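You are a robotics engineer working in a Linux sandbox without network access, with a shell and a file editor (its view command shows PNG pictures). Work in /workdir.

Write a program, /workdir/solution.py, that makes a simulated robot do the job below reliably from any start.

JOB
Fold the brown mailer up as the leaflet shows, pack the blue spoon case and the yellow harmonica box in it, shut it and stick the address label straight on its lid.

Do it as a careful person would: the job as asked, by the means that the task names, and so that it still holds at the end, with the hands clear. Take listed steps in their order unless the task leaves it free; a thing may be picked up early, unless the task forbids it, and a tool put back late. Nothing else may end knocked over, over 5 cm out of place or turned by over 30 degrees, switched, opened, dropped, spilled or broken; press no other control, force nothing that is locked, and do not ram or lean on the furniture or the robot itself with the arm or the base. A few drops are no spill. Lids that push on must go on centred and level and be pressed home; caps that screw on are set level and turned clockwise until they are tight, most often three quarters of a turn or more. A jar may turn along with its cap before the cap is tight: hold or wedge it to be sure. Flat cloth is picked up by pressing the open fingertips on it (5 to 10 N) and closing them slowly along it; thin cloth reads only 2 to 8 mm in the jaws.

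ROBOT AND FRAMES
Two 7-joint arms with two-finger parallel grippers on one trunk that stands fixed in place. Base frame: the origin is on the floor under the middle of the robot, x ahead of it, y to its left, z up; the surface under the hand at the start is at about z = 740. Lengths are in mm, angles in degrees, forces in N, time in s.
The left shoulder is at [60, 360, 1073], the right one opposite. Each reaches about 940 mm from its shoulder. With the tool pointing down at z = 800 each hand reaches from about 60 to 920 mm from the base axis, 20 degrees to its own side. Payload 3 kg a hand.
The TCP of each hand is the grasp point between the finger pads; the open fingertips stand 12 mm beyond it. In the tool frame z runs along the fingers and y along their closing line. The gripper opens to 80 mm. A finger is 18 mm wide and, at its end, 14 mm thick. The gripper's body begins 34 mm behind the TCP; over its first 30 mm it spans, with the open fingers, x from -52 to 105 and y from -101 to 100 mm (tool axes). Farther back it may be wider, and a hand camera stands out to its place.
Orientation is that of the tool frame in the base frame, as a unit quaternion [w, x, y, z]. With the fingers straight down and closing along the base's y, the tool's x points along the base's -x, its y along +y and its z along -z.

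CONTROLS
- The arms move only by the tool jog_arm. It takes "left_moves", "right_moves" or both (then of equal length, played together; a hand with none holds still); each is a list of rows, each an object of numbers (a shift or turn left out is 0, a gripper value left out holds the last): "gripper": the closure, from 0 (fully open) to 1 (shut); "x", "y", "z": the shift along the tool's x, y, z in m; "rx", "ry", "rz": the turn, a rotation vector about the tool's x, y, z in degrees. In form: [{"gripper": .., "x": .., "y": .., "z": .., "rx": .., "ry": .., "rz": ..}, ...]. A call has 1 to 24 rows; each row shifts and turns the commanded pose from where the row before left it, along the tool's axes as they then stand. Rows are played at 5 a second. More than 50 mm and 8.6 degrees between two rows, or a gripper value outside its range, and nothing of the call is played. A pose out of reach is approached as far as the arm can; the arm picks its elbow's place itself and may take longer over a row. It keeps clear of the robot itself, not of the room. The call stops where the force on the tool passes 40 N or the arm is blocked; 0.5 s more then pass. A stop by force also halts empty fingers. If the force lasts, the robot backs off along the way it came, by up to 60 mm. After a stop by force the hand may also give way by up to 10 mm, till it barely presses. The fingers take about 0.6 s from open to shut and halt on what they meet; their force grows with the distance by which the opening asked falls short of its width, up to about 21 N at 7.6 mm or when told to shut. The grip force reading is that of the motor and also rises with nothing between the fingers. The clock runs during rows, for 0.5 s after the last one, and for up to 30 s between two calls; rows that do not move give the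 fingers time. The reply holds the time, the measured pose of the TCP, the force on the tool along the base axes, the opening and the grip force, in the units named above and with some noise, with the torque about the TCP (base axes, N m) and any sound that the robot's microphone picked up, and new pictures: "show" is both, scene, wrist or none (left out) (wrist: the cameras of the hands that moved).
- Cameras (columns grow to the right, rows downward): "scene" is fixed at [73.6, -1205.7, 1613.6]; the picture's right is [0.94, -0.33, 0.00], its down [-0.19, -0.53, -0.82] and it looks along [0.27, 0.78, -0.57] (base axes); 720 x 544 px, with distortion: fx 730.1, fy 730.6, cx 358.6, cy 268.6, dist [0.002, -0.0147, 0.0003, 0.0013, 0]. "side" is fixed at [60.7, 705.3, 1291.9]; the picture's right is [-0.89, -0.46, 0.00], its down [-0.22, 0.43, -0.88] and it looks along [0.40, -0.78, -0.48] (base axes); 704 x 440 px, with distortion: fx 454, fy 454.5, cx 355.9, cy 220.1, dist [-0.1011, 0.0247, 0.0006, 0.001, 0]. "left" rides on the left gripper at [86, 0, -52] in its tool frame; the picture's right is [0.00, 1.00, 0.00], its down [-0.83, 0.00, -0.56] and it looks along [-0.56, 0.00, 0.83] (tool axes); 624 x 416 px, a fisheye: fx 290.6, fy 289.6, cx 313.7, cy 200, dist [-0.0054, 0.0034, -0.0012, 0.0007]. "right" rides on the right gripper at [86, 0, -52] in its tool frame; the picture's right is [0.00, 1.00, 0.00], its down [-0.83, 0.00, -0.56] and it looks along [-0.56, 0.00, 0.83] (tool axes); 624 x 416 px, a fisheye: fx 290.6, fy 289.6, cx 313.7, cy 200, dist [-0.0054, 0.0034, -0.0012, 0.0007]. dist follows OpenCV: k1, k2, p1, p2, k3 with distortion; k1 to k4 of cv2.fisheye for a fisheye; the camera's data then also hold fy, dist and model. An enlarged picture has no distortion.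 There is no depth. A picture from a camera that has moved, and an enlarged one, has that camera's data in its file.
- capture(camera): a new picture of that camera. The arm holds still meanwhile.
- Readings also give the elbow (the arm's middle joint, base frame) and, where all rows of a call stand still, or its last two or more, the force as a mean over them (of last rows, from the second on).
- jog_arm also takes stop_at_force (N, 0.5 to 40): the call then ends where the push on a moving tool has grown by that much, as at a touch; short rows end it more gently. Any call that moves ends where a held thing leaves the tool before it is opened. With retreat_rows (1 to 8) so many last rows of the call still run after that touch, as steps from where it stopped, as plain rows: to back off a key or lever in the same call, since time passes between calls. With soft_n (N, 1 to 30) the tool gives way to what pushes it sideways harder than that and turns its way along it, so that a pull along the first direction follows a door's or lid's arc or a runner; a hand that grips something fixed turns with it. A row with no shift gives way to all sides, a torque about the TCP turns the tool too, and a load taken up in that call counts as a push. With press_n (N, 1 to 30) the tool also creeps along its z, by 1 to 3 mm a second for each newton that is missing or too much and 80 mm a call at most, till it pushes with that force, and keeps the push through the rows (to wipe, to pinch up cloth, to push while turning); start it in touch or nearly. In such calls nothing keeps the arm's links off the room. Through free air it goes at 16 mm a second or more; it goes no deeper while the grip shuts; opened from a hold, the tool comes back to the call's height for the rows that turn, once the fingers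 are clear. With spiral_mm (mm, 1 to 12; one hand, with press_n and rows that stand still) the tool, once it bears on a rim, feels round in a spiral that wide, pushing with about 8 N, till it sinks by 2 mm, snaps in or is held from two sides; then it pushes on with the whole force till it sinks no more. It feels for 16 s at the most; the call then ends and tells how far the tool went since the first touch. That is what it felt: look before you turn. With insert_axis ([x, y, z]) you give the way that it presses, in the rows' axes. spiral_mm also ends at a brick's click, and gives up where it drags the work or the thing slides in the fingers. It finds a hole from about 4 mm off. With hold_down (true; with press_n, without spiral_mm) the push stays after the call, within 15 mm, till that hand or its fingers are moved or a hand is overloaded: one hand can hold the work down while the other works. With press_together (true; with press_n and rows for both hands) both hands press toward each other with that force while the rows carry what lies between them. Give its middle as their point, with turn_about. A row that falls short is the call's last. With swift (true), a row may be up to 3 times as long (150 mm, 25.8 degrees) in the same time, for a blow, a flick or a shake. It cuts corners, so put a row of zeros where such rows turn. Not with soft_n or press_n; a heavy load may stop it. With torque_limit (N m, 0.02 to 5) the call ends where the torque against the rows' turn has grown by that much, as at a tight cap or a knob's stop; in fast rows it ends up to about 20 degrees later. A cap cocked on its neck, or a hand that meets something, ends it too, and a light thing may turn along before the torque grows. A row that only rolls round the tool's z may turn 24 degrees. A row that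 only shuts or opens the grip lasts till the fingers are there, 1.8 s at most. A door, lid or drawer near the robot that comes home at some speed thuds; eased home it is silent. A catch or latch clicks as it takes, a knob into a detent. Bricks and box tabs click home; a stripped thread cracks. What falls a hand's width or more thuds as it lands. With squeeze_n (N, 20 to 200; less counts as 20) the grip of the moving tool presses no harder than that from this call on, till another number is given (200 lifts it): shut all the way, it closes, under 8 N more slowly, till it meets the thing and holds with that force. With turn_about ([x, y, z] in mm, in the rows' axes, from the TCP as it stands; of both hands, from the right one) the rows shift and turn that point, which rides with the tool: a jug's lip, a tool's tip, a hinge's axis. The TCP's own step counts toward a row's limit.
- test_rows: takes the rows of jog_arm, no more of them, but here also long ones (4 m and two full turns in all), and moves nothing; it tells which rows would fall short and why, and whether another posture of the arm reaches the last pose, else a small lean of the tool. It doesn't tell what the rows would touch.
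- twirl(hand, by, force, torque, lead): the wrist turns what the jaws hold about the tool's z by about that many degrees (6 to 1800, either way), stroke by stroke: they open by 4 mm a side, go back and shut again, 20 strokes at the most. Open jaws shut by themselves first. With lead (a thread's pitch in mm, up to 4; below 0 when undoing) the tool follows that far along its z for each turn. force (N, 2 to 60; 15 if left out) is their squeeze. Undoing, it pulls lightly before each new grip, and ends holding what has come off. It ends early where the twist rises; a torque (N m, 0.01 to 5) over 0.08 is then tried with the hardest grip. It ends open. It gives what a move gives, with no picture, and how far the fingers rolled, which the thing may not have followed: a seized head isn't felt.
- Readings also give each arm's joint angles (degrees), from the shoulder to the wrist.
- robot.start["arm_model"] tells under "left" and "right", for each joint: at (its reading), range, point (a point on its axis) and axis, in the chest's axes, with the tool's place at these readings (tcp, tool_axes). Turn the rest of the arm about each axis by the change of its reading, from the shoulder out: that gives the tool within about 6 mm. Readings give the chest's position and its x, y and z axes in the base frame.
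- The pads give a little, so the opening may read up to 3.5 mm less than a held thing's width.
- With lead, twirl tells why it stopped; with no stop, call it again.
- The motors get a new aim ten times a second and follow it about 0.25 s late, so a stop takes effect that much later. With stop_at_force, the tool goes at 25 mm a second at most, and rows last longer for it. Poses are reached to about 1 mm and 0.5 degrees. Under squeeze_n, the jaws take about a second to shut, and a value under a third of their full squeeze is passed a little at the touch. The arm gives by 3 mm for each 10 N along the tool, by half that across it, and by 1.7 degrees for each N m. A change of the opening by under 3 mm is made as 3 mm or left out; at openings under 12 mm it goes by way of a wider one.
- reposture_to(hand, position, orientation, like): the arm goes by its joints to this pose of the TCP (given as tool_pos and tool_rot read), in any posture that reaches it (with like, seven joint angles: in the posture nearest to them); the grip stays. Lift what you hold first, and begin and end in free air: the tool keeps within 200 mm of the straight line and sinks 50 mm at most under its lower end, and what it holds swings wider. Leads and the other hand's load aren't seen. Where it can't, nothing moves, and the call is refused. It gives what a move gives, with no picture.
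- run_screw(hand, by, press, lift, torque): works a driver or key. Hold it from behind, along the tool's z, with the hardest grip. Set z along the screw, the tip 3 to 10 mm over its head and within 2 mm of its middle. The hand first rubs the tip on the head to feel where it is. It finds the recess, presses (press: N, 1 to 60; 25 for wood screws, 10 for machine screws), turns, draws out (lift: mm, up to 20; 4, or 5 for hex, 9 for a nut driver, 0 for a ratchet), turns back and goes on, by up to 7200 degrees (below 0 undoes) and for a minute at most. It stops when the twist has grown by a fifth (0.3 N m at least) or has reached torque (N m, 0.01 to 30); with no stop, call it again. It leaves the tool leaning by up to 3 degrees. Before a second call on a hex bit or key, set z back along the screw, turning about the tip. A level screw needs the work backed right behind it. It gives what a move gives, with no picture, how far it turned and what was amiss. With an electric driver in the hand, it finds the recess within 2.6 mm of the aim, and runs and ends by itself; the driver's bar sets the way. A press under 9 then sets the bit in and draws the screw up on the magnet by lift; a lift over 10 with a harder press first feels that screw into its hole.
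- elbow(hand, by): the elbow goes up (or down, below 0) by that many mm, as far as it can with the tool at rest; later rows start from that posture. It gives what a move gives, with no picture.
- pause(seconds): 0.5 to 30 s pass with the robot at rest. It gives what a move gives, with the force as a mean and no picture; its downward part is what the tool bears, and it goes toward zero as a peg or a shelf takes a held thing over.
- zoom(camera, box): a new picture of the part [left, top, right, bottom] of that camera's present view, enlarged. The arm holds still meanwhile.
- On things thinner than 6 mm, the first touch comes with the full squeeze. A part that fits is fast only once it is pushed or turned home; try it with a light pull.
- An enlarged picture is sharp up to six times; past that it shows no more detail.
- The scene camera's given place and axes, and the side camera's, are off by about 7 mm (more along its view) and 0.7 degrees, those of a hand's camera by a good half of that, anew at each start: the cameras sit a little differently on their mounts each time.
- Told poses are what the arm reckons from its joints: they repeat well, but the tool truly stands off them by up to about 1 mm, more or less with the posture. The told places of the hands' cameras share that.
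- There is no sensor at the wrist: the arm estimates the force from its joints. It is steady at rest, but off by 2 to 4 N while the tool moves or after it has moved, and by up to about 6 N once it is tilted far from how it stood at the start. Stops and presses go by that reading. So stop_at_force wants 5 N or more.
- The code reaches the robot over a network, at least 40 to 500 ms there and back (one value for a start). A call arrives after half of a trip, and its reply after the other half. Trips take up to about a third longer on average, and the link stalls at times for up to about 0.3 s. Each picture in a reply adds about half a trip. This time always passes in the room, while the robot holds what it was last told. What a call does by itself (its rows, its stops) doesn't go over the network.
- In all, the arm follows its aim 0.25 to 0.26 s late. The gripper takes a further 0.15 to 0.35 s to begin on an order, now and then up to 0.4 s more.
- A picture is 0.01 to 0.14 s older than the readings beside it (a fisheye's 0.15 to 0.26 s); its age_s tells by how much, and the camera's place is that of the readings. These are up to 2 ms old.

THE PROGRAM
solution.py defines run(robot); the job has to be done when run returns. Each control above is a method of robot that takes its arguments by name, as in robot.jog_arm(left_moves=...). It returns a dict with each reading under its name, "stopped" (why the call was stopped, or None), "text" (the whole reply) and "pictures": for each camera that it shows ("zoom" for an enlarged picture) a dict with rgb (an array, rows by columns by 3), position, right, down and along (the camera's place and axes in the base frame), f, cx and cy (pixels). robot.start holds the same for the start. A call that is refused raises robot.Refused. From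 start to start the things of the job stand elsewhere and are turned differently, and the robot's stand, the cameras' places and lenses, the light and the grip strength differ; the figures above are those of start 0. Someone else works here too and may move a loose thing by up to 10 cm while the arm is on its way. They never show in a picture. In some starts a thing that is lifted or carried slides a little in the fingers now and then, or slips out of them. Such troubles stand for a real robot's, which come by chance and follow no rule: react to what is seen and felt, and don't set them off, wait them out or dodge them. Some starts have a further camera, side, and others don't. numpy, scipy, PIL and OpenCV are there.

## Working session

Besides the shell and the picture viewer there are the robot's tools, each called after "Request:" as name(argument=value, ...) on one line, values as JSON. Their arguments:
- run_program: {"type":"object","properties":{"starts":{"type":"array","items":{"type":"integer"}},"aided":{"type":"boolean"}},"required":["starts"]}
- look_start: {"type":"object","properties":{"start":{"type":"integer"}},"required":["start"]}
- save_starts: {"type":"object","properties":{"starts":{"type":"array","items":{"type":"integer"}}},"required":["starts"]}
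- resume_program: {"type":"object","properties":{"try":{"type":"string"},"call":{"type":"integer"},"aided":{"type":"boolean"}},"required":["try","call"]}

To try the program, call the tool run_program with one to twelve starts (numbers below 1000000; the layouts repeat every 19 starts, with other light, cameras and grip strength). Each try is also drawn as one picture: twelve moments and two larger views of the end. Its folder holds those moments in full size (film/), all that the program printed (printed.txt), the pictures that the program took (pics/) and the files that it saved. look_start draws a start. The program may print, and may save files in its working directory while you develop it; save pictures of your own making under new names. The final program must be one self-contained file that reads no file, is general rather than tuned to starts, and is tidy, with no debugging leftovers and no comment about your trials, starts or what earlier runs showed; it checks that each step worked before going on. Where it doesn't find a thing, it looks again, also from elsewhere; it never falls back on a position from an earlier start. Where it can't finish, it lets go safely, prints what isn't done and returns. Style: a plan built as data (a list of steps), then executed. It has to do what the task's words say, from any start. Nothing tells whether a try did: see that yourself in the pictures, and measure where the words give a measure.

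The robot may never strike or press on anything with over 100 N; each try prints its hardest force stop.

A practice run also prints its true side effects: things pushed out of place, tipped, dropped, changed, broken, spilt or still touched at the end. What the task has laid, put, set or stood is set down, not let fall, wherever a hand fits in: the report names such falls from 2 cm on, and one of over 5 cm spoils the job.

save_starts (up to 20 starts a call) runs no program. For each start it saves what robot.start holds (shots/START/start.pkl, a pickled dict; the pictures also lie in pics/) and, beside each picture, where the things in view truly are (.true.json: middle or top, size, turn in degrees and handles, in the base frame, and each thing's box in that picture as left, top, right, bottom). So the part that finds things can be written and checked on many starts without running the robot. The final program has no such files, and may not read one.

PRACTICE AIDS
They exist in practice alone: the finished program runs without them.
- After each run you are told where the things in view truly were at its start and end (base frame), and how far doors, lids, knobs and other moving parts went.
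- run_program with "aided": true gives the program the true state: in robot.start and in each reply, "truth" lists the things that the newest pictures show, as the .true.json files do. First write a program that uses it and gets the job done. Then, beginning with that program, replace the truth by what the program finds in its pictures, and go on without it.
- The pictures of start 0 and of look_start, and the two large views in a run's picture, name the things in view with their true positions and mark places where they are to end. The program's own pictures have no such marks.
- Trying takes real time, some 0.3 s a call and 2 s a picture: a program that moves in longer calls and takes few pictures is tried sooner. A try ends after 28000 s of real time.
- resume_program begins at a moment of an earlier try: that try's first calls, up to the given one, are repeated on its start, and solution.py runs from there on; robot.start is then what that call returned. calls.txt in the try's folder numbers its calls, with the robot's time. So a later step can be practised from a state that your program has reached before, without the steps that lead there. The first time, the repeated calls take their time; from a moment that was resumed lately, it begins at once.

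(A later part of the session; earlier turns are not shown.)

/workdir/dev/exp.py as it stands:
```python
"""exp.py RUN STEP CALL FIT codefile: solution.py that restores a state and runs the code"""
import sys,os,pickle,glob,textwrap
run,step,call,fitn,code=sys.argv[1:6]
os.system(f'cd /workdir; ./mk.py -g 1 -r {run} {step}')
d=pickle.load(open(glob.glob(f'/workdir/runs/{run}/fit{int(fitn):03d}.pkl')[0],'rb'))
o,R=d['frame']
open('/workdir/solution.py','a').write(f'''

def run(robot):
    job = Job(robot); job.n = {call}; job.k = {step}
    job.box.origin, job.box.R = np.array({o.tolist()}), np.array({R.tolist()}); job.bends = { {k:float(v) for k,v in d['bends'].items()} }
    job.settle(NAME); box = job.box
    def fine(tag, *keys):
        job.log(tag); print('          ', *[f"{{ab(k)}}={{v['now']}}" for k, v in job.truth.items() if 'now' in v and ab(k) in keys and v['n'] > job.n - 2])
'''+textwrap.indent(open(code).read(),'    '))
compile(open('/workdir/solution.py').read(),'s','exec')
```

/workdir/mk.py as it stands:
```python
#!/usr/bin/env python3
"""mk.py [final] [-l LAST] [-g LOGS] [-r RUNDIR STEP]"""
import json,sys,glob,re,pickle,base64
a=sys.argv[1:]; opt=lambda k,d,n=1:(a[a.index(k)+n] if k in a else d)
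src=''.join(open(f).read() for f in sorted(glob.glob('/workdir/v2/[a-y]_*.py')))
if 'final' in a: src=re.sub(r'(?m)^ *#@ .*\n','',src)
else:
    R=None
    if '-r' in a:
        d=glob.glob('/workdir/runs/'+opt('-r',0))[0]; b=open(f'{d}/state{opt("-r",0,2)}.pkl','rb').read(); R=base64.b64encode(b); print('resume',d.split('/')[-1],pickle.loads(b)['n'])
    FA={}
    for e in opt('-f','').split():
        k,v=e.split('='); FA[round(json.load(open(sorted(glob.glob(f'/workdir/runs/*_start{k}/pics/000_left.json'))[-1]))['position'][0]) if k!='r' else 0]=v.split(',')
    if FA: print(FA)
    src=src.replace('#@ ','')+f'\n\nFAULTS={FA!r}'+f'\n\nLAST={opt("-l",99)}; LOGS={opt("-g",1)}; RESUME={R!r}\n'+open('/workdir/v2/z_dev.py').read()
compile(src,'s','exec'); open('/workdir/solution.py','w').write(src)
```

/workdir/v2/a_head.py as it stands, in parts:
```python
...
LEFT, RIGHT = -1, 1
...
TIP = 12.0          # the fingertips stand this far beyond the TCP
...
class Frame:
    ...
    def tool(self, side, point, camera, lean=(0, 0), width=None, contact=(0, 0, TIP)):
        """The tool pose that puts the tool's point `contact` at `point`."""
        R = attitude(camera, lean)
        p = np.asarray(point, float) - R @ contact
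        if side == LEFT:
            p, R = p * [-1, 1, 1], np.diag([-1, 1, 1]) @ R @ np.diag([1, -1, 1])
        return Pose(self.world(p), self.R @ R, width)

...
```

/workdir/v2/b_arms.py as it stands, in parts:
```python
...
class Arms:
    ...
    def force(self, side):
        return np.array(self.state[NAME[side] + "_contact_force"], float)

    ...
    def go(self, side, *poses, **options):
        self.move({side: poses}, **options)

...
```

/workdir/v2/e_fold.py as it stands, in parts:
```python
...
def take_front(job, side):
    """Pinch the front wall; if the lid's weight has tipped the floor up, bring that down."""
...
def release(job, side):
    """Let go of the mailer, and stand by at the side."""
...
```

```bash
cd /workdir; cat > /tmp/x.py <<'EOF'
side=RIGHT; K=('rtop','rinne','rwall','fron','back','rfear','rbear')
def jaws(*way): return [box.tool(side,(u,-29,z),-90,(lean,0),w,(0,w/2,TIP)) for u,z,lean,w in way]
def at(z,w,v=-29,u=101.5): return box.tool(side,(u,v,z),-90,width=w)
job.aim[side]=jaws((97.5,24,2,4))[0]
job.go(side,*jaws((97.5,17,0,4)),step=1); fine('z17',*K)
job.holds[LEFT]='ear'; job.box=box.at(2,2); release(job,LEFT); fine('free',*K)
take_front(job,LEFT); fine('front',*K)
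for z in (15,13,11,9,7):
    job.go(side,*jaws((97.5,z,0,None or 4)),step=1); fine(f'z{z}',*K)
    if job.clicks or np.linalg.norm(job.force(side))>31: break
EOF
python3 dev/exp.py 096_start92 7 188 174 /tmp/x.py
```

```text
resume 096_start92 159
```

Request:
resume_program(try="096_start92", call=188, aided=true)

```text
start 92: the program ran to its end; ended at 370 s after 21 calls; force stops 0; side effects: sold box front is still touched; sold box right side is still touched; sold box right inner is still touched; picture: runs/099_start92/film.png
truly, at the start (base frame, mm): brown mailer middle [353.0, -74.0, 741.0], turned -79.0 degrees; blue spoon case middle [505.0, 298.0, 756.0], turned -72.0 degrees; brown mailer inside top [357.0, -74.0, 743.0], turned -79.0 degrees; yellow harmonica box middle [590.0, 320.0, 757.0], turned -79.0 degrees; address label middle [396.0, -412.0, 815.0], turned -74.0 degrees; sold tray middle [548.0, 309.0, 745.0], turned -75.0 degrees; brown mailer right lid wing middle [558.0, -151.0, 741.0], turned to 0.0 degrees (shut 90.0, open 0.0); brown mailer right back ear middle [467.0, -183.0, 741.0], turned to 0.0 degrees (shut 90.0, open 0.0); brown mailer left lid wing middle [515.0, 72.0, 741.0], turned to 0.0 degrees (shut 90.0, open 0.0); brown mailer lid middle [535.0, -40.0, 741.0], turned to 0.0 degrees (shut 90.0, open 0.0); brown mailer tuck flap middle [622.0, -23.0, 741.0], turned to -0.0 degrees (shut 90.0, open 0.0); brown mailer left back ear middle [419.0, 69.0, 741.0], turned to 0.0 degrees (shut 90.0, open 0.0); label feeder middle [430.0, -402.0, 777.0], turned -74.0 degrees; brown mailer back wall middle [445.0, -57.0, 741.0], turned to -0.0 degrees (shut 90.0, open 0.0); mailer leaflet middle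 [882.0, -64.0, 873.0], turned -92.0 degrees; brown mailer right wall top middle [384.0, -237.0, 741.0], turned to 0.0 degrees (shut 90.0, open 0.0)
truly, at the end (base frame, mm): brown mailer middle [523.0, -18.0, 742.0], turned -89.0 degrees; blue spoon case middle [505.0, 298.0, 756.0], turned -72.0 degrees; brown mailer inside top [527.0, -18.0, 743.0], turned -89.0 degrees; yellow harmonica box middle [590.0, 320.0, 757.0], turned -79.0 degrees; address label middle [396.0, -412.0, 815.0], turned -74.0 degrees; brown mailer right front ear middle [489.0, -119.0, 770.0], turned to 89.6 degrees (shut 90.0, open 0.0); brown mailer right outer wall middle [525.0, -122.0, 771.0], turned to 90.0 degrees (shut 90.0, open 0.0); brown mailer right inner wall middle [525.0, -115.0, 773.0], turned to 100.4 degrees (shut 90.0, open 0.0); brown mailer left front ear middle [486.0, 82.0, 770.0], turned to 88.8 degrees (shut 90.0, open 0.0); brown mailer right wall top middle [525.0, -118.0, 801.0], turned to 80.0 degrees (shut 90.0, open 0.0); brown mailer front wall middle [459.0, -19.0, 771.0], turned to 89.4 degrees (shut 90.0, open 0.0); brown mailer left outer wall middle [521.0, 114.0, 747.0], turned to 9.6 degrees (shut 90.0, open 0.0); brown mailer left back ear middle [559.0, 83.0, 772.0], turned to 89.0 degrees (shut 90.0, open 0.0); brown mailer left wall top middle [520.0, 147.0, 752.0], turned to 0.4 degrees (shut 90.0, open 0.0); brown mailer back wall middle [589.0, -17.0, 771.0], turned to 86.1 degrees (shut 90.0, open 0.0); brown mailer right lid wing middle [599.0, -131.0, 864.0], turned to -1.2 degrees (shut 90.0, open 0.0)
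truly, parts that move: brown mailer right lid wing turns from 90 (shut) to 0 (open) degrees: 0 at the start, -1.3 to 0 on the way, -1.2 at the end; brown mailer right back ear turns from 90 (shut) to 0 (open) degrees: 0 at the start, 0 to 0 on the way, 0 at the end; brown mailer left lid wing turns from 90 (shut) to 0 (open) degrees: 0 at the start, -1.5 to 0 on the way, -1.4 at the end; brown mailer lid turns from 90 (shut) to 0 (open) degrees: 0 at the start, 0 to 0 on the way, 0 at the end; brown mailer tuck flap turns from 90 (shut) to 0 (open) degrees: -0 at the start, -0 to -0 on the way, -0 at the end; brown mailer left back ear turns from 90 (shut) to 0 (open) degrees: 0 at the start, 0 to 89.7 on the way, 89 at the end; brown mailer back wall turns from 90 (shut) to 0 (open) degrees: -0 at the start, -0 to 86.1 on the way, 86.1 at the end; brown mailer right wall top turns from 90 (shut) to 0 (open) degrees: 0 at the start, 0 to 80 on the way, 80 at the end
```

```bash
cd /workdir; sed 's/ q[-0-9,]*//g' runs/099_start92/log.txt | cut -c1-170
```

```text
[190] z17     L(-100 24 38)F(-2 2 5)w3 R(101 -29 33)F(6 -1 10)w9 box(1 3 1|0|0) rtop=70 rinne=110 rwall=90 lwall=10 fron=86
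           rtop=69.5 rinne=110.5 rwall=90.0 rfear=89.6 fron=86.3
[194] free    L(-201 -30 142)F(1 -1 2)w40 R(98 -31 33)F(4 -0 9)w9 box(-2 2 1|0|0) back=84
           back=83.5 rtop=69.7 rinne=110.3 rwall=90.0 rfear=89.6 fron=86.3
[198] pinch   L(-76 -64 47)F(-0 2 1)w3 R(97 -31 33)F(3 0 9)w9 box(-3 1 2|0|0) fron=89
[199] front   L(-76 -64 47)F(-0 2 1)w3 R(97 -31 33)F(3 0 9)w9 box(-3 1 2|0|0) 
           back=83.5 rtop=70.2 rinne=109.9 rwall=90.0 rfear=89.6 fron=89.4
[201] z15     L(-76 -64 47)F(0 2 1)w3 R(97 -31 33)F(2 -2 12)w9 box(-3 1 2|0|0) 
           back=83.5 rtop=70.3 rinne=109.8 rwall=90.0 rfear=89.6 fron=89.4
[203] z13     L(-76 -64 47)F(0 2 0)w3 R(97 -31 33)F(3 -3 16)w9 box(-3 1 2|0|0) rtop=70 rinne=110
           back=83.5 rtop=70.5 rinne=109.6 rwall=90.0 rfear=89.6 fron=89.4
[205] z11     L(-76 -64 47)F(0 2 1)w3 R(97 -31 33)F(4 -5 21)w9 box(-3 1 2|0|0) rtop=72 rinne=108
           back=83.6 rtop=72.3 rinne=107.9 rwall=90.0 rfear=89.6 fron=89.4
[207] z9      L(-76 -64 47)F(1 2 1)w3 R(97 -30 31)F(4 -6 23)w9 box(-3 1 2|0|0) rtop=79 rinne=101
           back=83.8 rtop=79.1 rinne=101.3 rwall=90.0 rfear=89.6 fron=89.4
  TEXT[208] heard: click, click
[209] z7      L(-76 -64 47)F(0 2 0)w3 R(97 -30 30)F(3 -5 24)w9 box(-3 1 2|0|0) rtop=80
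           back=86.0 rtop=80.0 rinne=100.4 rwall=90.0 rfear=89.6 fron=89.4
```

```bash
cd /workdir; ls; wc -l v2/*.py; cat v2/a_head.py
```

```text
b.sh
dev
ed.py
mk.py
pics
rect_leaf.py
runs
shots
solution.py
src
start0
summ.py
v2
v2_089
v2_093
  128 v2/a_head.py
  160 v2/b_arms.py
  287 v2/c_sight.py
  170 v2/d_job.py
  372 v2/e_fold.py
  156 v2/f_pack.py
  188 v2/g_close.py
   66 v2/h_plan.py
   86 v2/z_dev.py
 1613 total
"""Fold the mailer, pack the spoon case and the harmonica box, shut it and label it.

Lengths are in mm, angles in degrees. Places on the mailer are given in its own frame: u along
its length (to the right as seen from its front), v toward its lid, z above the table. Moves are
written for the right side; `side` -1 mirrors them for the left hand.
"""
import copy
import itertools
import math
import re
from collections import namedtuple
from contextlib import suppress

import cv2
import numpy as np
from scipy.optimize import least_squares
from scipy.spatial.transform import Rotation

LEFT, RIGHT = -1, 1
NAME = {LEFT: "left", RIGHT: "right"}
UP = np.array([0.0, 0.0, 1.0])
TABLE = 740.0       # height of the table top
TIP = 12.0          # the fingertips stand this far beyond the TCP
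TCP = (0, 0, 0)
BOARD = 2.8         # thickness of the card
HINGE = 60.4        # height of the lid's crease on the folded box
RIM = 61.8          # height of its walls
TRAY = 5.0          # height of the tray's floor
FEEDER = 75.0       # height of the label on its feeder
SQUARE = -90.0      # the turn at which the mailer's front faces the robot
POSTURE = [-3, 0, 30, 138, 0, 46, -65]      # joint angles with the elbow swung a little outward

Pose = namedtuple("Pose", "p R width")


class Trouble(Exception):
    """A step did not do what it should."""


def require(condition, complaint):
    if not condition:
        raise Trouble(complaint)


# ---------------------------------------------------------------- geometry

def sin(deg):
    return np.sin(np.radians(deg))


def cos(deg):
    return np.cos(np.radians(deg))


def turn(x=0.0, y=0.0, z=0.0):
    """Rotation matrix of a rotation vector."""
    return cv2.Rodrigues(np.radians([x, y, z]))[0]


def turn_of(R):
    return Rotation.from_matrix(R).as_rotvec(degrees=True)


def wrap(deg, period=360.0):
    return (deg + period / 2) % period - period / 2


def span(first, last, step):
    return np.linspace(first, last, max(1, math.ceil(abs(last - first) / step - 1e-9)) + 1)


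def arc(centre, radius, angle, sign=1):
    return centre[0] + sign * radius * cos(angle), centre[1] + radius * sin(angle)


def attitude(camera, lean=(0.0, 0.0)):
    """Fingers down, the hand's camera toward the azimuth `camera`, the wrist leant along `lean`."""
    return turn(-lean[1], lean[0]) @ turn(z=camera) @ np.diag([1.0, -1.0, -1.0])


class Frame:
    """A place and a turn on the table."""

    def __init__(self, x, y, yaw, z=0.0):
        self.origin = np.array([x, y, TABLE + z])
        self.R = turn(z=yaw)

    @property
    def yaw(self):
        return math.degrees(math.atan2(self.R[1, 0], self.R[0, 0]))

    def world(self, point):
        return self.origin + np.asarray(point, float) @ self.R.T

    def local(self, point):
        return (point - self.origin) @ self.R

    def at(self, u, v, z=0.0, yaw=0.0):
        other = copy.copy(self)
        other.origin, other.R = self.world((u, v, z)), self.R @ turn(z=yaw)
        return other

    def toward(self, other, part):
        return self.at(*self.local(other.origin) * part, wrap(other.yaw - self.yaw) * part)

    def near(self, other, mm, deg):
        return np.linalg.norm(self.origin - other.origin) <= mm and abs(wrap(self.yaw - other.yaw)) <= deg

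    def tipped(self, about, u=0.0, v=0.0):
        """This frame turned round its point `about` by so many degrees about u and v."""
        other = copy.copy(self)
        other.R = self.R @ turn(u, v)
        other.origin = self.world(about) - other.R @ np.asarray(about, float)
        return other

    def tool(self, side, point, camera, lean=(0, 0), width=None, contact=(0, 0, TIP)):
        """The tool pose that puts the tool's point `contact` at `point`."""
        R = attitude(camera, lean)
        p = np.asarray(point, float) - R @ contact
        if side == LEFT:
            p, R = p * [-1, 1, 1], np.diag([-1, 1, 1]) @ R @ np.diag([1, -1, 1])
        return Pose(self.world(p), self.R @ R, width)

    def carry(self, pose, other):
        """Where a pose goes when this frame goes to the other."""
        return Pose(other.world(self.local(pose.p)), other.R @ self.R.T @ pose.R, pose.width)
```

```bash
cd /workdir; cat v2/b_arms.py
```

```text
# ---------------------------------------------------------------- arms

class Arms:
    """Turns lists of tool poses into jog rows, and keeps where each hand aims and what it holds."""

    def __init__(self, robot):
        self.robot = robot
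        self.state = robot.start
        self.aim = {side: self.pose(side) for side in NAME}
        self.holds = dict.fromkeys(NAME)
        self.clicks = 0

    def pose(self, side):
        w, x, y, z = self.state[NAME[side] + "_tool_rot"]
        return Pose(np.array(self.state[NAME[side] + "_tool_pos"], float),
                    Rotation.from_quat([x, y, z, w]).as_matrix(), self.state[NAME[side] + "_width"])

    def force(self, side):
        return np.array(self.state[NAME[side] + "_contact_force"], float)

    def call(self, control, **arguments):
        try:
            reply = getattr(self.robot, control)(**arguments)
        except self.robot.Refused as refusal:
            raise Trouble(f"{control} was refused: {refusal}") from refusal
        if "left_tool_pos" in reply:
            self.state = reply
        self.clicks += len(re.findall(r"\bclick", "".join(re.findall(r"heard:.*", reply["text"]))))
        return reply

    def wait(self, seconds):
        self.call("pause", seconds=seconds)

    def joints(self, side):
        return np.array(self.state[NAME[side] + "_joint angles"], float)

    def raise_elbow(self, side):
        """The elbow wanders as the hand turns; this brings it back over the arm."""
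        if not 0 < self.joints(side)[2] < 50:
            self.call("elbow", hand=NAME[side], by=200)

    def untwist(self, side, goal):
        """At a pose high in free air, take the posture that keeps the forearm clear of the other one."""
        x, y, z, w = Rotation.from_matrix(goal.R).as_quat()
        for _ in range(3 if np.any(np.abs(self.joints(side) - POSTURE)[[2, 4]] > (8, 60)) else 0):
            with suppress(Trouble):     # the arm does not always find a way at once
                self.call("reposture_to", hand=NAME[side], position=goal.p.tolist(), orientation=[w, x, y, z],
                          like=POSTURE)
                self.settle([side])
                return

    def settle(self, sides):
        """After a stop the hands aim where they stand."""
        self.aim.update({side: self.pose(side)._replace(width=None) for side in sides})

    def go(self, side, *poses, **options):
        self.move({side: poses}, **options)

    def grip(self, side, width):
        self.go(side, self.aim[side]._replace(width=width))

    def shifted(self, side, shift, width=None):
        return Pose(self.aim[side].p + shift, self.aim[side].R, width)

    def move(self, paths, step=45.0):
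        """Play the paths ({side: [Pose]}) together, at most `step` mm a row."""
        stops, halts = self.stops(paths, step), 0
        while count := max(map(len, stops.values())):
            size = math.ceil(count / math.ceil(count / 24))
            reply = self.call("jog_arm", **{NAME[side] + "_moves": [self.row(side, stop) for stop in way[:size]]
                                            for side, way in stops.items()})
            why = reply["stopped"]
            miss = max(np.linalg.norm(self.pose(side).p - self.aim[side].p) for side in paths)
            if why or miss > 20 or "out of reach" in reply["text"]:
                self.settle(paths)
                halts += 1
                slip = re.search(r"in row (\d+) \((\w+) hand\): the held thing left", reply["text"])
                if slip and halts < 5 and not self.holds[LEFT if slip.group(2) == "left" else RIGHT]:
                    stops = self.stops({side: way[min(int(slip.group(1)), size) - 1:] for side, way in stops.items()}, step)
                    continue        # card slid off a pad that only pushed it
                require(not why and miss <= 20, why or "an arm fell short of its pose")
            stops = {side: way[size:] for side, way in stops.items()}

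    def stops(self, paths, step):
        stops, last = {side: [] for side in paths}, dict(self.aim)
        for i in range(max(map(len, paths.values()))):
            goals = {side: path[min(i, len(path) - 1)] for side, path in paths.items()}
            turns = {side: turn_of(last[side].R.T @ goal.R) for side, goal in goals.items()}
            rows = max(max(np.linalg.norm(goal.p - last[side].p) / step, np.linalg.norm(turns[side]) / 8.0)
                       for side, goal in goals.items())
            rows = max(1, math.ceil(rows - 1e-6))
            for side, goal in goals.items():
                p, R, _ = last[side]
                stops[side] += [Pose(p + (goal.p - p) * k / rows, R @ turn(*turns[side] * k / rows), goal.width)
                                for k in range(1, rows + 1)]
            last.update(goals)
        return stops

    def row(self, side, goal):
        at = self.aim[side]
        numbers = np.r_[at.R.T @ (goal.p - at.p) / 1000, turn_of(at.R.T @ goal.R)]
        row = dict(zip(("x", "y", "z", "rx", "ry", "rz"), map(float, numbers)))
        if goal.width is not None:
            row["gripper"] = float(np.clip(1 - goal.width / 80, 0, 1))
        self.aim[side] = goal
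        return row

    @staticmethod
    def swing(side, start, goal):
        """A straight path on which the wrist rolls the way that its last joint allows."""
        def split(R):
            axis = np.cross(-UP, R[:, 2])
            size = np.linalg.norm(axis)
            tilt = axis / (size + 1e-12) * math.degrees(math.atan2(size, -R[2, 2]))
            x = turn(*-tilt) @ R[:, 0]
            roll = side * math.degrees(math.atan2(-x[1], -x[0]))
            return np.r_[tilt, 180 + side * (wrap(roll - 80) + 80)]

        a, b = split(start.R), split(goal.R)
        return [Pose(start.p + (goal.p - start.p) * part, turn(*mix[:3]) @ attitude(mix[3]), goal.width)
                for part in span(0, 1, 1 / 6)[1:] for mix in [a + (b - a) * part]]

    def travel(self, goals, height, **options):
        """Up to the height over the table, across, and down to the goals ({side: Pose})."""
        def aloft(pose):
            return pose._replace(p=np.r_[pose.p[:2], max(pose.p[2], TABLE + height)])

        tops = {side: aloft(self.shifted(side, 0)) for side in goals}
        self.move({side: [tops[side], *self.swing(side, tops[side], aloft(goal)), goal]
                   for side, goal in goals.items()}, **options)
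        for side in goals:
            self.raise_elbow(side)

    def rise(self, goals):
        """Go up to poses high in free air ({side: Pose}), and end there in a good posture."""
        try:
            self.travel(goals, 150)
        except Trouble:
            require(all(self.pose(side).p[2] > TABLE + 130 for side in goals), "a hand cannot rise")
        for side, goal in goals.items():
            self.untwist(side, goal)
        if any(abs(self.pose(side).width - goal.width) > 5 for side, goal in goals.items()):
            self.move({side: [goal] for side, goal in goals.items()})

    def press(self, poses, newtons):
        """Bring the tools down on what lies at the poses ({side: Pose}) till each bears so many newtons."""
        def sunk(depths):
            return {side: [pose._replace(p=pose.p - UP * depths[side])] for side, pose in poses.items()}

        self.move(sunk(dict.fromkeys(poses, -4)), step=8)
        idle = {side: self.force(side)[2] for side in poses}
        depths = dict.fromkeys(poses, 1.0)
        for _ in range(3):
            self.move(sunk(depths), step=1)
            lack = {side: newtons - self.force(side)[2] + idle[side] for side in poses}
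            if max(map(abs, lack.values())) < 1.5:
                break
            depths = {side: depths[side] + lack[side] / 3.3 for side in poses}
```

```bash
cd /workdir; cat v2/e_fold.py
```

```text
# ---------------------------------------------------------------- folding

# The patches of bare table that the mailer and the hands need at each stage.
FLAT_ROOM = [(-238, 238, -70, 70), (-170, 170, -130, 250), (-100, 100, 0, 310), (-30, 30, -150, 0)]
BACK_ROOM = [(-238, 238, -70, 70), (-170, 170, 0, 250), (-100, 100, 0, 310), (60, 240, 200, 340)]
SIDE_ROOM = [(-238, 238, -70, 70), (-200, 200, 0, 175)]
BOX_ROOM = [(-200, 200, -80, 200), (-120, 120, 0, 240)]


def drag(job, way):
    """Slide the blank along the frames, caged by a fingertip in each notch between back ear and lid wing.
    The fingertips feel for the table, and then keep just clear of it."""
    def notch(frame, side, out, z):
        return frame.tool(side, (133 + out, 133.5 + 0.6 * out, z), 0, width=0)

    job.travel({side: notch(job.box, side, 10, 15) for side in NAME}, 120)
    job.press({side: notch(job.box, side, 10, 0) for side in NAME}, 4)
    level = {side: job.pose(side).p[2] - TABLE - TIP + 1.7 for side in NAME}
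    z = dict(level)
    job.move({side: [notch(job.box, side, 10, z[side])] for side in NAME})
    for frames in ([job.box], way[:3], way[3:6], way[6:]):
        for side in NAME:
            z[side] += 0.7 * (level[side] + TABLE + TIP - job.pose(side).p[2])
        job.move({side: [notch(frame, side, 0, z[side]) for frame in frames] for side in NAME}, step=10)
        job.box = frames[-1]
    job.move({side: [notch(job.box, side, 4, z[side]), notch(job.box, side, 4, 20)] for side in NAME}, step=10)


def lay_square(job):
    site = job.site(FLAT_ROOM, 425, -40)
    for _ in range(4):
        job.look()
        if job.box.near(site, 12, 3):
            return
        drag(job, job.route(site))
    job.look()
    require(job.box.near(site, 30, 8), "the blank does not follow the fingertips")


def edge_push(box, v, z, lean=0):
    return box.tool(LEFT, (0, v, z), -90, (0, -lean), 0, (-9, 0, TIP))


def prise_front(job):
    """From touching the table, skim up to the flat front wall and lift its edge till the crease gives.
    The blank slides a little; gives the v at which the crease ends up."""
    def push(v, z):
        return edge_push(job.box, v, z)

    def tips():
        return job.box.local(job.pose(LEFT).p) + (0, 9, -TIP)

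    table = z = tips()[2]
    job.go(LEFT, push(-131, z), step=0.7)
    while tips()[2] < table + 0.25 and z < table + 2:
        z += 0.3
        job.go(LEFT, push(-131, z))
    idle = job.force(LEFT)
    for v in span(-128.5, -111, 2.5):
        job.go(LEFT, push(v, z), step=0.8)
        if (job.force(LEFT) - idle) @ job.box.R[:, 1] < -8.5:
            break
    #@ job.log('load', 0)
    crease = min(tips()[1] + 59, -59)
    job.go(LEFT, *(push(*arc((crease, z), crease - v, a, -1)) for a in (1.5, 3, 6, 10, 15, 20, 25, 30, 35, 40, 44)))
    #@ job.log('lift')
    _, v, height = tips()
    crease = np.clip(v + math.sqrt(max(59 ** 2 - (height - z) ** 2, 0)), -64, -48)
    job.go(LEFT, *(push(*arc((crease, z), radius, a, -1)) for radius, a in ((58, 38), (60, 32), (62, 26), (66, 20))),
           push(crease - 68, 18))
    return crease


def raise_front(job):
    """The right hand holds the floor down; the left one lifts the wall's edge by friction and folds it over."""
    box, crease = job.box, -64
    if job.bends["front"] > 75:
        return

    def hold(up):
        return box.tool(RIGHT, (0, 30, BOARD + up), -90, (0, 42), 60, (-9, 0, TIP))

    def fold(a):
        return edge_push(box, *arc((crease - 4, BOARD), 44, a, -1), np.interp(a, [70, 130], [20, 30]))

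    job.travel({RIGHT: hold(20), LEFT: edge_push(box, -131, 20)}, 120)
    job.move({RIGHT: [hold(4)], LEFT: [edge_push(box, -131, 4)]}, step=10)
    job.move({RIGHT: [hold(-4.5)], LEFT: [edge_push(box, -131, -3)]}, step=0.9)
    if job.bends["front"] < 9:
        crease = prise_front(job)
    job.go(LEFT, edge_push(box, crease - 68, 9, 20), edge_push(box, crease - 56, 9, 20), *map(fold, span(12, 164, 6)))
    job.wait(3)
    #@ job.log('over')
    job.go(LEFT, *map(fold, span(156, 70, 8)))
    job.go(RIGHT, hold(8), step=3)
    job.move({LEFT: [box.tool(LEFT, (60, -100, 120), -90, (5, -15))], RIGHT: [box.tool(RIGHT, (70, 40, 100), -90, (5, 25))]})
    job.bends.update({"front": 88, "left front ear": -30, "right front ear": -30})
    job.look(loose={"front": 8, "left front ear": 15, "right front ear": 15})
    require(job.shows({"front": 88}, {"front": 45}), "the front wall does not stand")


def take_front(job, side):
    """Pinch the front wall; if the lid's weight has tipped the floor up, bring that down."""
    def grip(width, up=0, tilt=job.bends["base"]):
        return job.box.tipped((0, 64, BOARD / 2), u=tilt).tool(side, (76, -64, 47 + up), 0, (10, 0), width, TCP)

    if job.holds[side] == "front":
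        return
    job.travel({side: grip(40, 40)}, 120)
    job.go(side, grip(40), step=15)
    job.grip(side, 0)
    job.wait(0.5)
    job.holds[side] = "front"
    #@ job.log('pinch', 0)
    require(1.5 < job.pose(side).width < 6, "the front wall is not in the jaws")
    if job.bends["base"]:
        job.go(side, *(grip(0, 0, a) for a in span(job.bends["base"], 0, 4)))
        job.bends["base"] = 0


def release(job, side):
    """Let go of the mailer, and stand by at the side."""
    what, job.holds[side] = job.holds[side], None
    if what == "tuck":
        job.go(side, *(tuck_grip(job.box, side, a, 92) for a in span(LID_HELD, LID_AT_REST, 4)))
        job.bends.update({"lid": LID_AT_REST - 90, "tuck": 64})
    if what == "rim":
        job.go(side, job.shifted(side, 8 * UP), step=3)
    elif what:
        job.grip(side, 40)
    if what:
        job.go(side, job.shifted(side, -45 * job.aim[side].R[:, 2]))
        standby = job.box.tool(side, (200, 120 if what == "tuck" else -30, 170 if what == "tuck" else 130), 0, (10, 0))
        job.go(side, *job.swing(side, job.aim[side], standby))


def carry(job, side, goal, loose=None):
    """Slide the mailer by its front wall, and keep hold of it."""
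    take_front(job, side)
    if not job.box.near(goal, 10, 2):
        held, box = job.aim[side], job.box
        way = [place.at(0, 0, 1.5) for place in job.route(goal)] + [goal]
        job.go(side, *(box.carry(held, place) for place in way), step=20)
        job.box = goal
    job.raise_elbow(side)
    held = job.box
    job.look(loose=loose)
    require(1.5 < job.pose(side).width < 6, "the front wall has slipped out of the jaws")
    require(abs(wrap(job.box.yaw - held.yaw)) < 4, "the mailer has caught on something")


def crease_back(job):
    """The right hand holds the back wall on the table while the left one swings the floor up by its front wall."""
    if job.bends["back"] > 21:
        return
    carry(job, LEFT, job.site(BACK_ROOM, 425, -40), HANGING_LID)
    box, held = job.box, job.aim[LEFT]
    hold = box.tool(RIGHT, (66, 92, BOARD), 90, (0, 18), 34, (9, 0, TIP))

    def lifted(a):
        return box.carry(held, box.tipped((0, 64, BOARD / 2), u=-a).tipped((0, -64, BOARD / 2), u=a / 6))

    job.travel({RIGHT: hold._replace(p=hold.p + 20 * UP)}, 140)
    job.press({RIGHT: hold}, 12)
    #@ job.log('held')
    job.go(LEFT, *map(lifted, span(0, 66, 4)))
    job.wait(3)
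    #@ job.log('lifted')
    job.go(LEFT, *map(lifted, span(66, 40, 4)))
    job.go(RIGHT, job.shifted(RIGHT, 8 * UP), step=3)
    job.go(RIGHT, job.shifted(RIGHT, box.R @ (60, 0, 40)), job.shifted(RIGHT, box.R @ (200, 0, 100)))
    job.go(LEFT, *map(lifted, span(40, 0, 4)))
    job.bends.update({"front": 89, "back": 29})
    job.look(loose=HANGING_LID)
    require(job.bends["back"] > 21, "the back wall has not bent")


def raise_back(job):
    """The left hand holds the floor down; the right one sweeps the lid far over, and the back wall with it."""
    if job.bends["back"] > 48:
        return
    site = job.site(BACK_ROOM, 425, -40)
    if job.holds[LEFT] != "front" or not job.box.near(site, 30, 8):
        carry(job, LEFT, site, HANGING_LID)
    box, rest = job.box, max(job.bends["back"] + 0.75 * job.bends["lid"], 27)       # the angle of the flap's edge
    hold = box.tool(LEFT, (78, -12, BOARD), -90, (0, -22), 70, (9, 0, TIP))

    def behind(a, out=0):
        """The flap's edge rides on the slanted finger, which draws back a little so as not to wedge."""
        v, z = arc((64, BOARD / 2), 203, a)
        drawn = np.interp(a, [50, 80], [0, 1])
        return box.tool(RIGHT, (79 + 3 * drawn + out, v + 18 * sin(a), z - 27 + 8 * drawn), 0, (38, 0), 0)

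    job.travel({RIGHT: behind(rest - 7, 60)}, 170)
    job.go(RIGHT, behind(rest - 7), behind(rest + 2), step=8)
    #@ job.log('under')
    release(job, LEFT)
    job.travel({LEFT: hold._replace(p=hold.p + box.R @ (0, 10, 25))}, 140)
    job.press({LEFT: hold}, 15)
    #@ job.log('held')
    job.go(RIGHT, *map(behind, span(rest + 2, 110, 3)))
    job.wait(8)
    #@ job.log('over')
    job.go(RIGHT, *map(behind, span(110, 50, 5)), behind(50, 90))
    job.go(LEFT, job.shifted(LEFT, 8 * UP), job.shifted(LEFT, box.R @ (0, 10, 25)), step=5)
    job.look(loose={**HANGING_LID, "back": (30, 45, 60)})
    require(job.bends["back"] > 45, "the back wall does not stand")


HANGING_LID = {"back": 8, "lid": 3}
UPRIGHT_LID = {"lid": 3}
SEESAW = {"back": (0, 15, 28, 45, 60, 15, 30), "base": (0, 0, 0, 0, 0, -15, -30), "lid": 3}

# Fingertip paths round the ears: u, v, z, the camera's azimuth, and the lean along u and v.
BACK_EAR = [(176, 122, 75, -10, 15, 8), (163, 120, 46, -10, 20, 8), (151, 116, 22, -10, 25, 8),
            (149, 83, 26, -10, 25, 8), (147, 66, 31, -20, 22, 5), (139, 52, 35, -30, 18, 3),
            (126, 41, 37, -40, 15, 0), (110, 35, 37, -48, 12, 0), (94, 35, 37, -58, 8, 0),
            (79, 41, 36, -70, 5, 0), (68, 54, 34, -80, 5, 0), (68, 58, 33, -80, 5, 0)]
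FRONT_EAR = [(*point, 0, 10, 0) for point in [
    (137, -116, 80), (137, -116, 35), (148, -76, 35), (146, -53, 35), (136, -37, 35), (120, -26, 35),
    (106, -22, 35), (96, -20, 35), (84, -21, 35), (71, -27, 35), (68, -31, 35)]]


def fold_ears(job, side):
    """Bend both ears of one side far inward, so that they spring back to square."""
    release(job, side)
    carry(job, -side, job.site(SIDE_ROOM + [(side * 190, side * 298, 55, 130)], 520, 0), HANGING_LID)
    ears = [NAME[side] + " back ear", NAME[side] + " front ear"]
    for way in (BACK_EAR, FRONT_EAR):
        poses = [job.box.tool(side, (u, v, z), camera, lean, 0) for u, v, z, camera, *lean in way]
        job.travel({side: poses[0]}, 110)
        job.go(side, *poses[1:-4], step=12)
        job.go(side, *poses[-4:], step=8)
        job.wait(3)
        #@ job.log('ear')
        job.go(side, *poses[:-7:-1], poses[-6]._replace(p=poses[-6].p + job.box.R @ (side * 20, 0, 60)))
    job.bends.update(dict.fromkeys(ears, 92))
    job.look(loose=HANGING_LID)
    for ear in ears:
        require(job.shows({ear: 92}, {ear: -20}), f"the {ear} is not turned in")


def take_ear(job, side):
    """Pinch a back ear and set the back wall upright by it."""
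    def grip(width, wall=job.bends["back"], up=0):
        return job.box.tipped((0, 64, BOARD / 2), u=wall - 90).tool(side, (100, 28, 43 + up), -90, (0, -8), width, TCP)

    job.travel({side: grip(36)._replace(p=job.box.world((side * 100, 30, 110)))}, 110)
    job.go(side, grip(36, up=25), grip(36), step=12)
    job.grip(side, 0)
    job.holds[side] = "ear"
    job.go(side, *(grip(0, a) for a in span(job.bends["back"], 97, 4)))
    #@ job.log('righted')
    require(1.5 < job.pose(side).width < 6, "the back ear is not in the jaws")
    job.bends.update({"back": 92})


def roll_up(job, side, rolled):
    """The other hand rolls the mailer, to lift this side off the table. If it slips in the jaws, the mailer
    rolls less or its back wall sags; then it is set down again."""
    held, back = job.aim[-side], job.bends["back"]
    job.go(-side, *(job.box.carry(held, rolled(a)) for a in (12, 24)), step=12)
    views = job.photograph(side)
    guesses = [(23, 0), (15, 0), (5, 0)] + [(23, sag) for sag in (10, 22, 35) if not job.locked]
    fits = [fit(views, MAILER, rolled(roll), {**job.bends, "back": back - sag}, {} if job.locked else {"back": 8})
            for roll, sag in guesses]
    found, (roll, _) = max(zip(fits, guesses), key=lambda pair: job.merit(pair[0], fits))
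    #@ job.fitted(found); print('      rolls %.0f' % back, *['%d/%.0f:%.2f' % (g[0], f.bends['back'], job.merit(f, fits)) for f, g in zip(fits, guesses)])
    if roll < 23 or found.bends["back"] < back - 7:
        job.go(-side, *(job.box.carry(held, rolled(a)) for a in span(24, 23 - roll, 6)), step=12)
        raise Trouble("the mailer has slipped in the jaws")


def fold_side(job, side):
    """The other hand rolls the mailer so that this one gets under the side; it raises the wall, folds
    the inner wall down between its fingers, and presses the tabs into their slots."""
    box, held = job.box, job.aim[-side]

    def rolled(roll):
        return box.tipped((-side * 103, 0, 0), v=-side * roll)

    def finger(u, z, camera, lean, width=0):
        return box.tool(side, (u, -29, z), camera, (lean, 0), width, (0, width / 2, TIP))

    def jaws(*way):
        return [finger(u, z, -90, lean, width) for u, z, lean, width in way]

    def astride(z, width):
        return box.tool(side, (100, -29, z), -90, width=width)

    if sprung_side(job, side):
        job.travel({side: finger(230, 125, -90, 15)}, 150)
        job.go(side, *jaws((225, 62, 15, 0), (180, 68, 20, 0), (140, 74, 25, 0), (112, 80, 28, 0), (98, 84, 30, 0)), step=6)
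        job.go(side, *jaws(*((98, 84, 30, width) for width in span(0, 66, 11))))
        job.go(side, *jaws((98, 82, 38, 62), (79, 76, 38, 62), (62, 72, 38, 62), (62, 65, 32, 58)), step=4)
    else:
        roll_up(job, side, rolled)
        job.travel({side: finger(255, 110, 0, 25)}, 170)
        job.go(side, finger(250, 90, 0, 25), step=12)
        #@ job.log('rolled')
        job.go(side, finger(212, 90, 0, 25), finger(205, 108, 0, 25), step=8)
        job.move({side: [finger(u, z, 0, 25) for u, z in ((197, 115), (186, 111), (177, 96), (162, 86))],
                  -side: [box.carry(held, rolled(a)) for a in (18, 12, 6, 0)]}, step=4)
        job.go(side, finger(147, 98, -30, 25), finger(120, 108, -60, 30),
               *jaws((87, 104, 35, 0), (83, 100, 36, 25), (80, 96, 36, 60)), step=5)
        job.go(side, *jaws((73, 85, 35, 60), (62, 65, 32, 58)), step=4)
    #@ job.log('astride')
    job.go(side, *jaws((60, 52, 26, 55), (58, 38, 20, 53), (60, 25, 12, 48), (70, 19, 4, 36)), step=3)
    #@ job.log('240')
    job.go(side, *jaws((80, 17, 0, 26)), step=2)
    #@ job.log('250')
    job.clicks = 0
    for _ in range(6):
        job.go(side, *jaws((87, 19.5, 0, 18)), step=1.5)
        job.go(side, *jaws((97.5, 24, 2, 4)), step=1.5)
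        if job.pose(side).width > 11:
            job.wait(2)
        #@ job.log('shut')
        require(7 < job.pose(side).width < 24, f"the {NAME[side]} wall is not in the jaws")
        z = 12
        while not job.clicks and z > 1 and job.force(side)[2] < (29 if job.pose(side).width < 11.5 else 18):
            job.go(side, *jaws((97.5, z, 0, 4)), step=1)
            #@ job.log(f'z{z:.0f}', 0)
            z -= np.clip((32 - job.force(side)[2]) / 3.3, 1, 4)
        job.go(side, astride(17, 16))
        if job.clicks:
            break
    require(job.clicks, f"the tabs of the {NAME[side]} side do not click home")
    job.locked.add(side)
    job.bends.update({NAME[side] + part: 90 for part in (" wall", " top", " inner")}, back=90, front=90, lid=0)
    job.go(side, astride(9.5, 16), step=1.5)
    #@ job.log('seated')
    job.go(side, astride(20, 26))
    job.go(side, astride(90, 26))


def any_side(side):
    """The ways in which a side may stand: flat, sprung back from some stage of its folding, or shut."""
    parts = {" wall": (5, 45, 50, 52, 90), " top": (0, 10, 40, 56, 80), " inner": (0, 5, 10, 45, 100)}
    return {NAME[side] + part: angles for part, angles in parts.items()}


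def sprung_side(job, side):
    """The loose creases of a side that has been raised before and has sprung half back; none if it lies flat."""
    return dict.fromkeys(any_side(side), 12) if job.bends[NAME[side] + " wall"] > 28 else {}


def fold_first_side(job):
    if RIGHT not in job.locked:
        carry(job, RIGHT, job.site(SIDE_ROOM, 520, 0), HANGING_LID)
        take_ear(job, LEFT)
        release(job, RIGHT)
        job.look(loose={"back": 3, **sprung_side(job, RIGHT)})
        fold_side(job, RIGHT)
    check_side(job, RIGHT)


def fold_second_side(job):
    if LEFT not in job.locked:
        take_front(job, RIGHT)
        release(job, LEFT)
        job.look(loose={**UPRIGHT_LID, **sprung_side(job, LEFT)})
        fold_side(job, LEFT)
    check_side(job, LEFT)


def check_side(job, side):
    job.look(loose=UPRIGHT_LID)
    wall = NAME[side] + " wall"
    require(job.shows({wall: 90}, {wall: 50}), f"the {wall} has sprung open")
```

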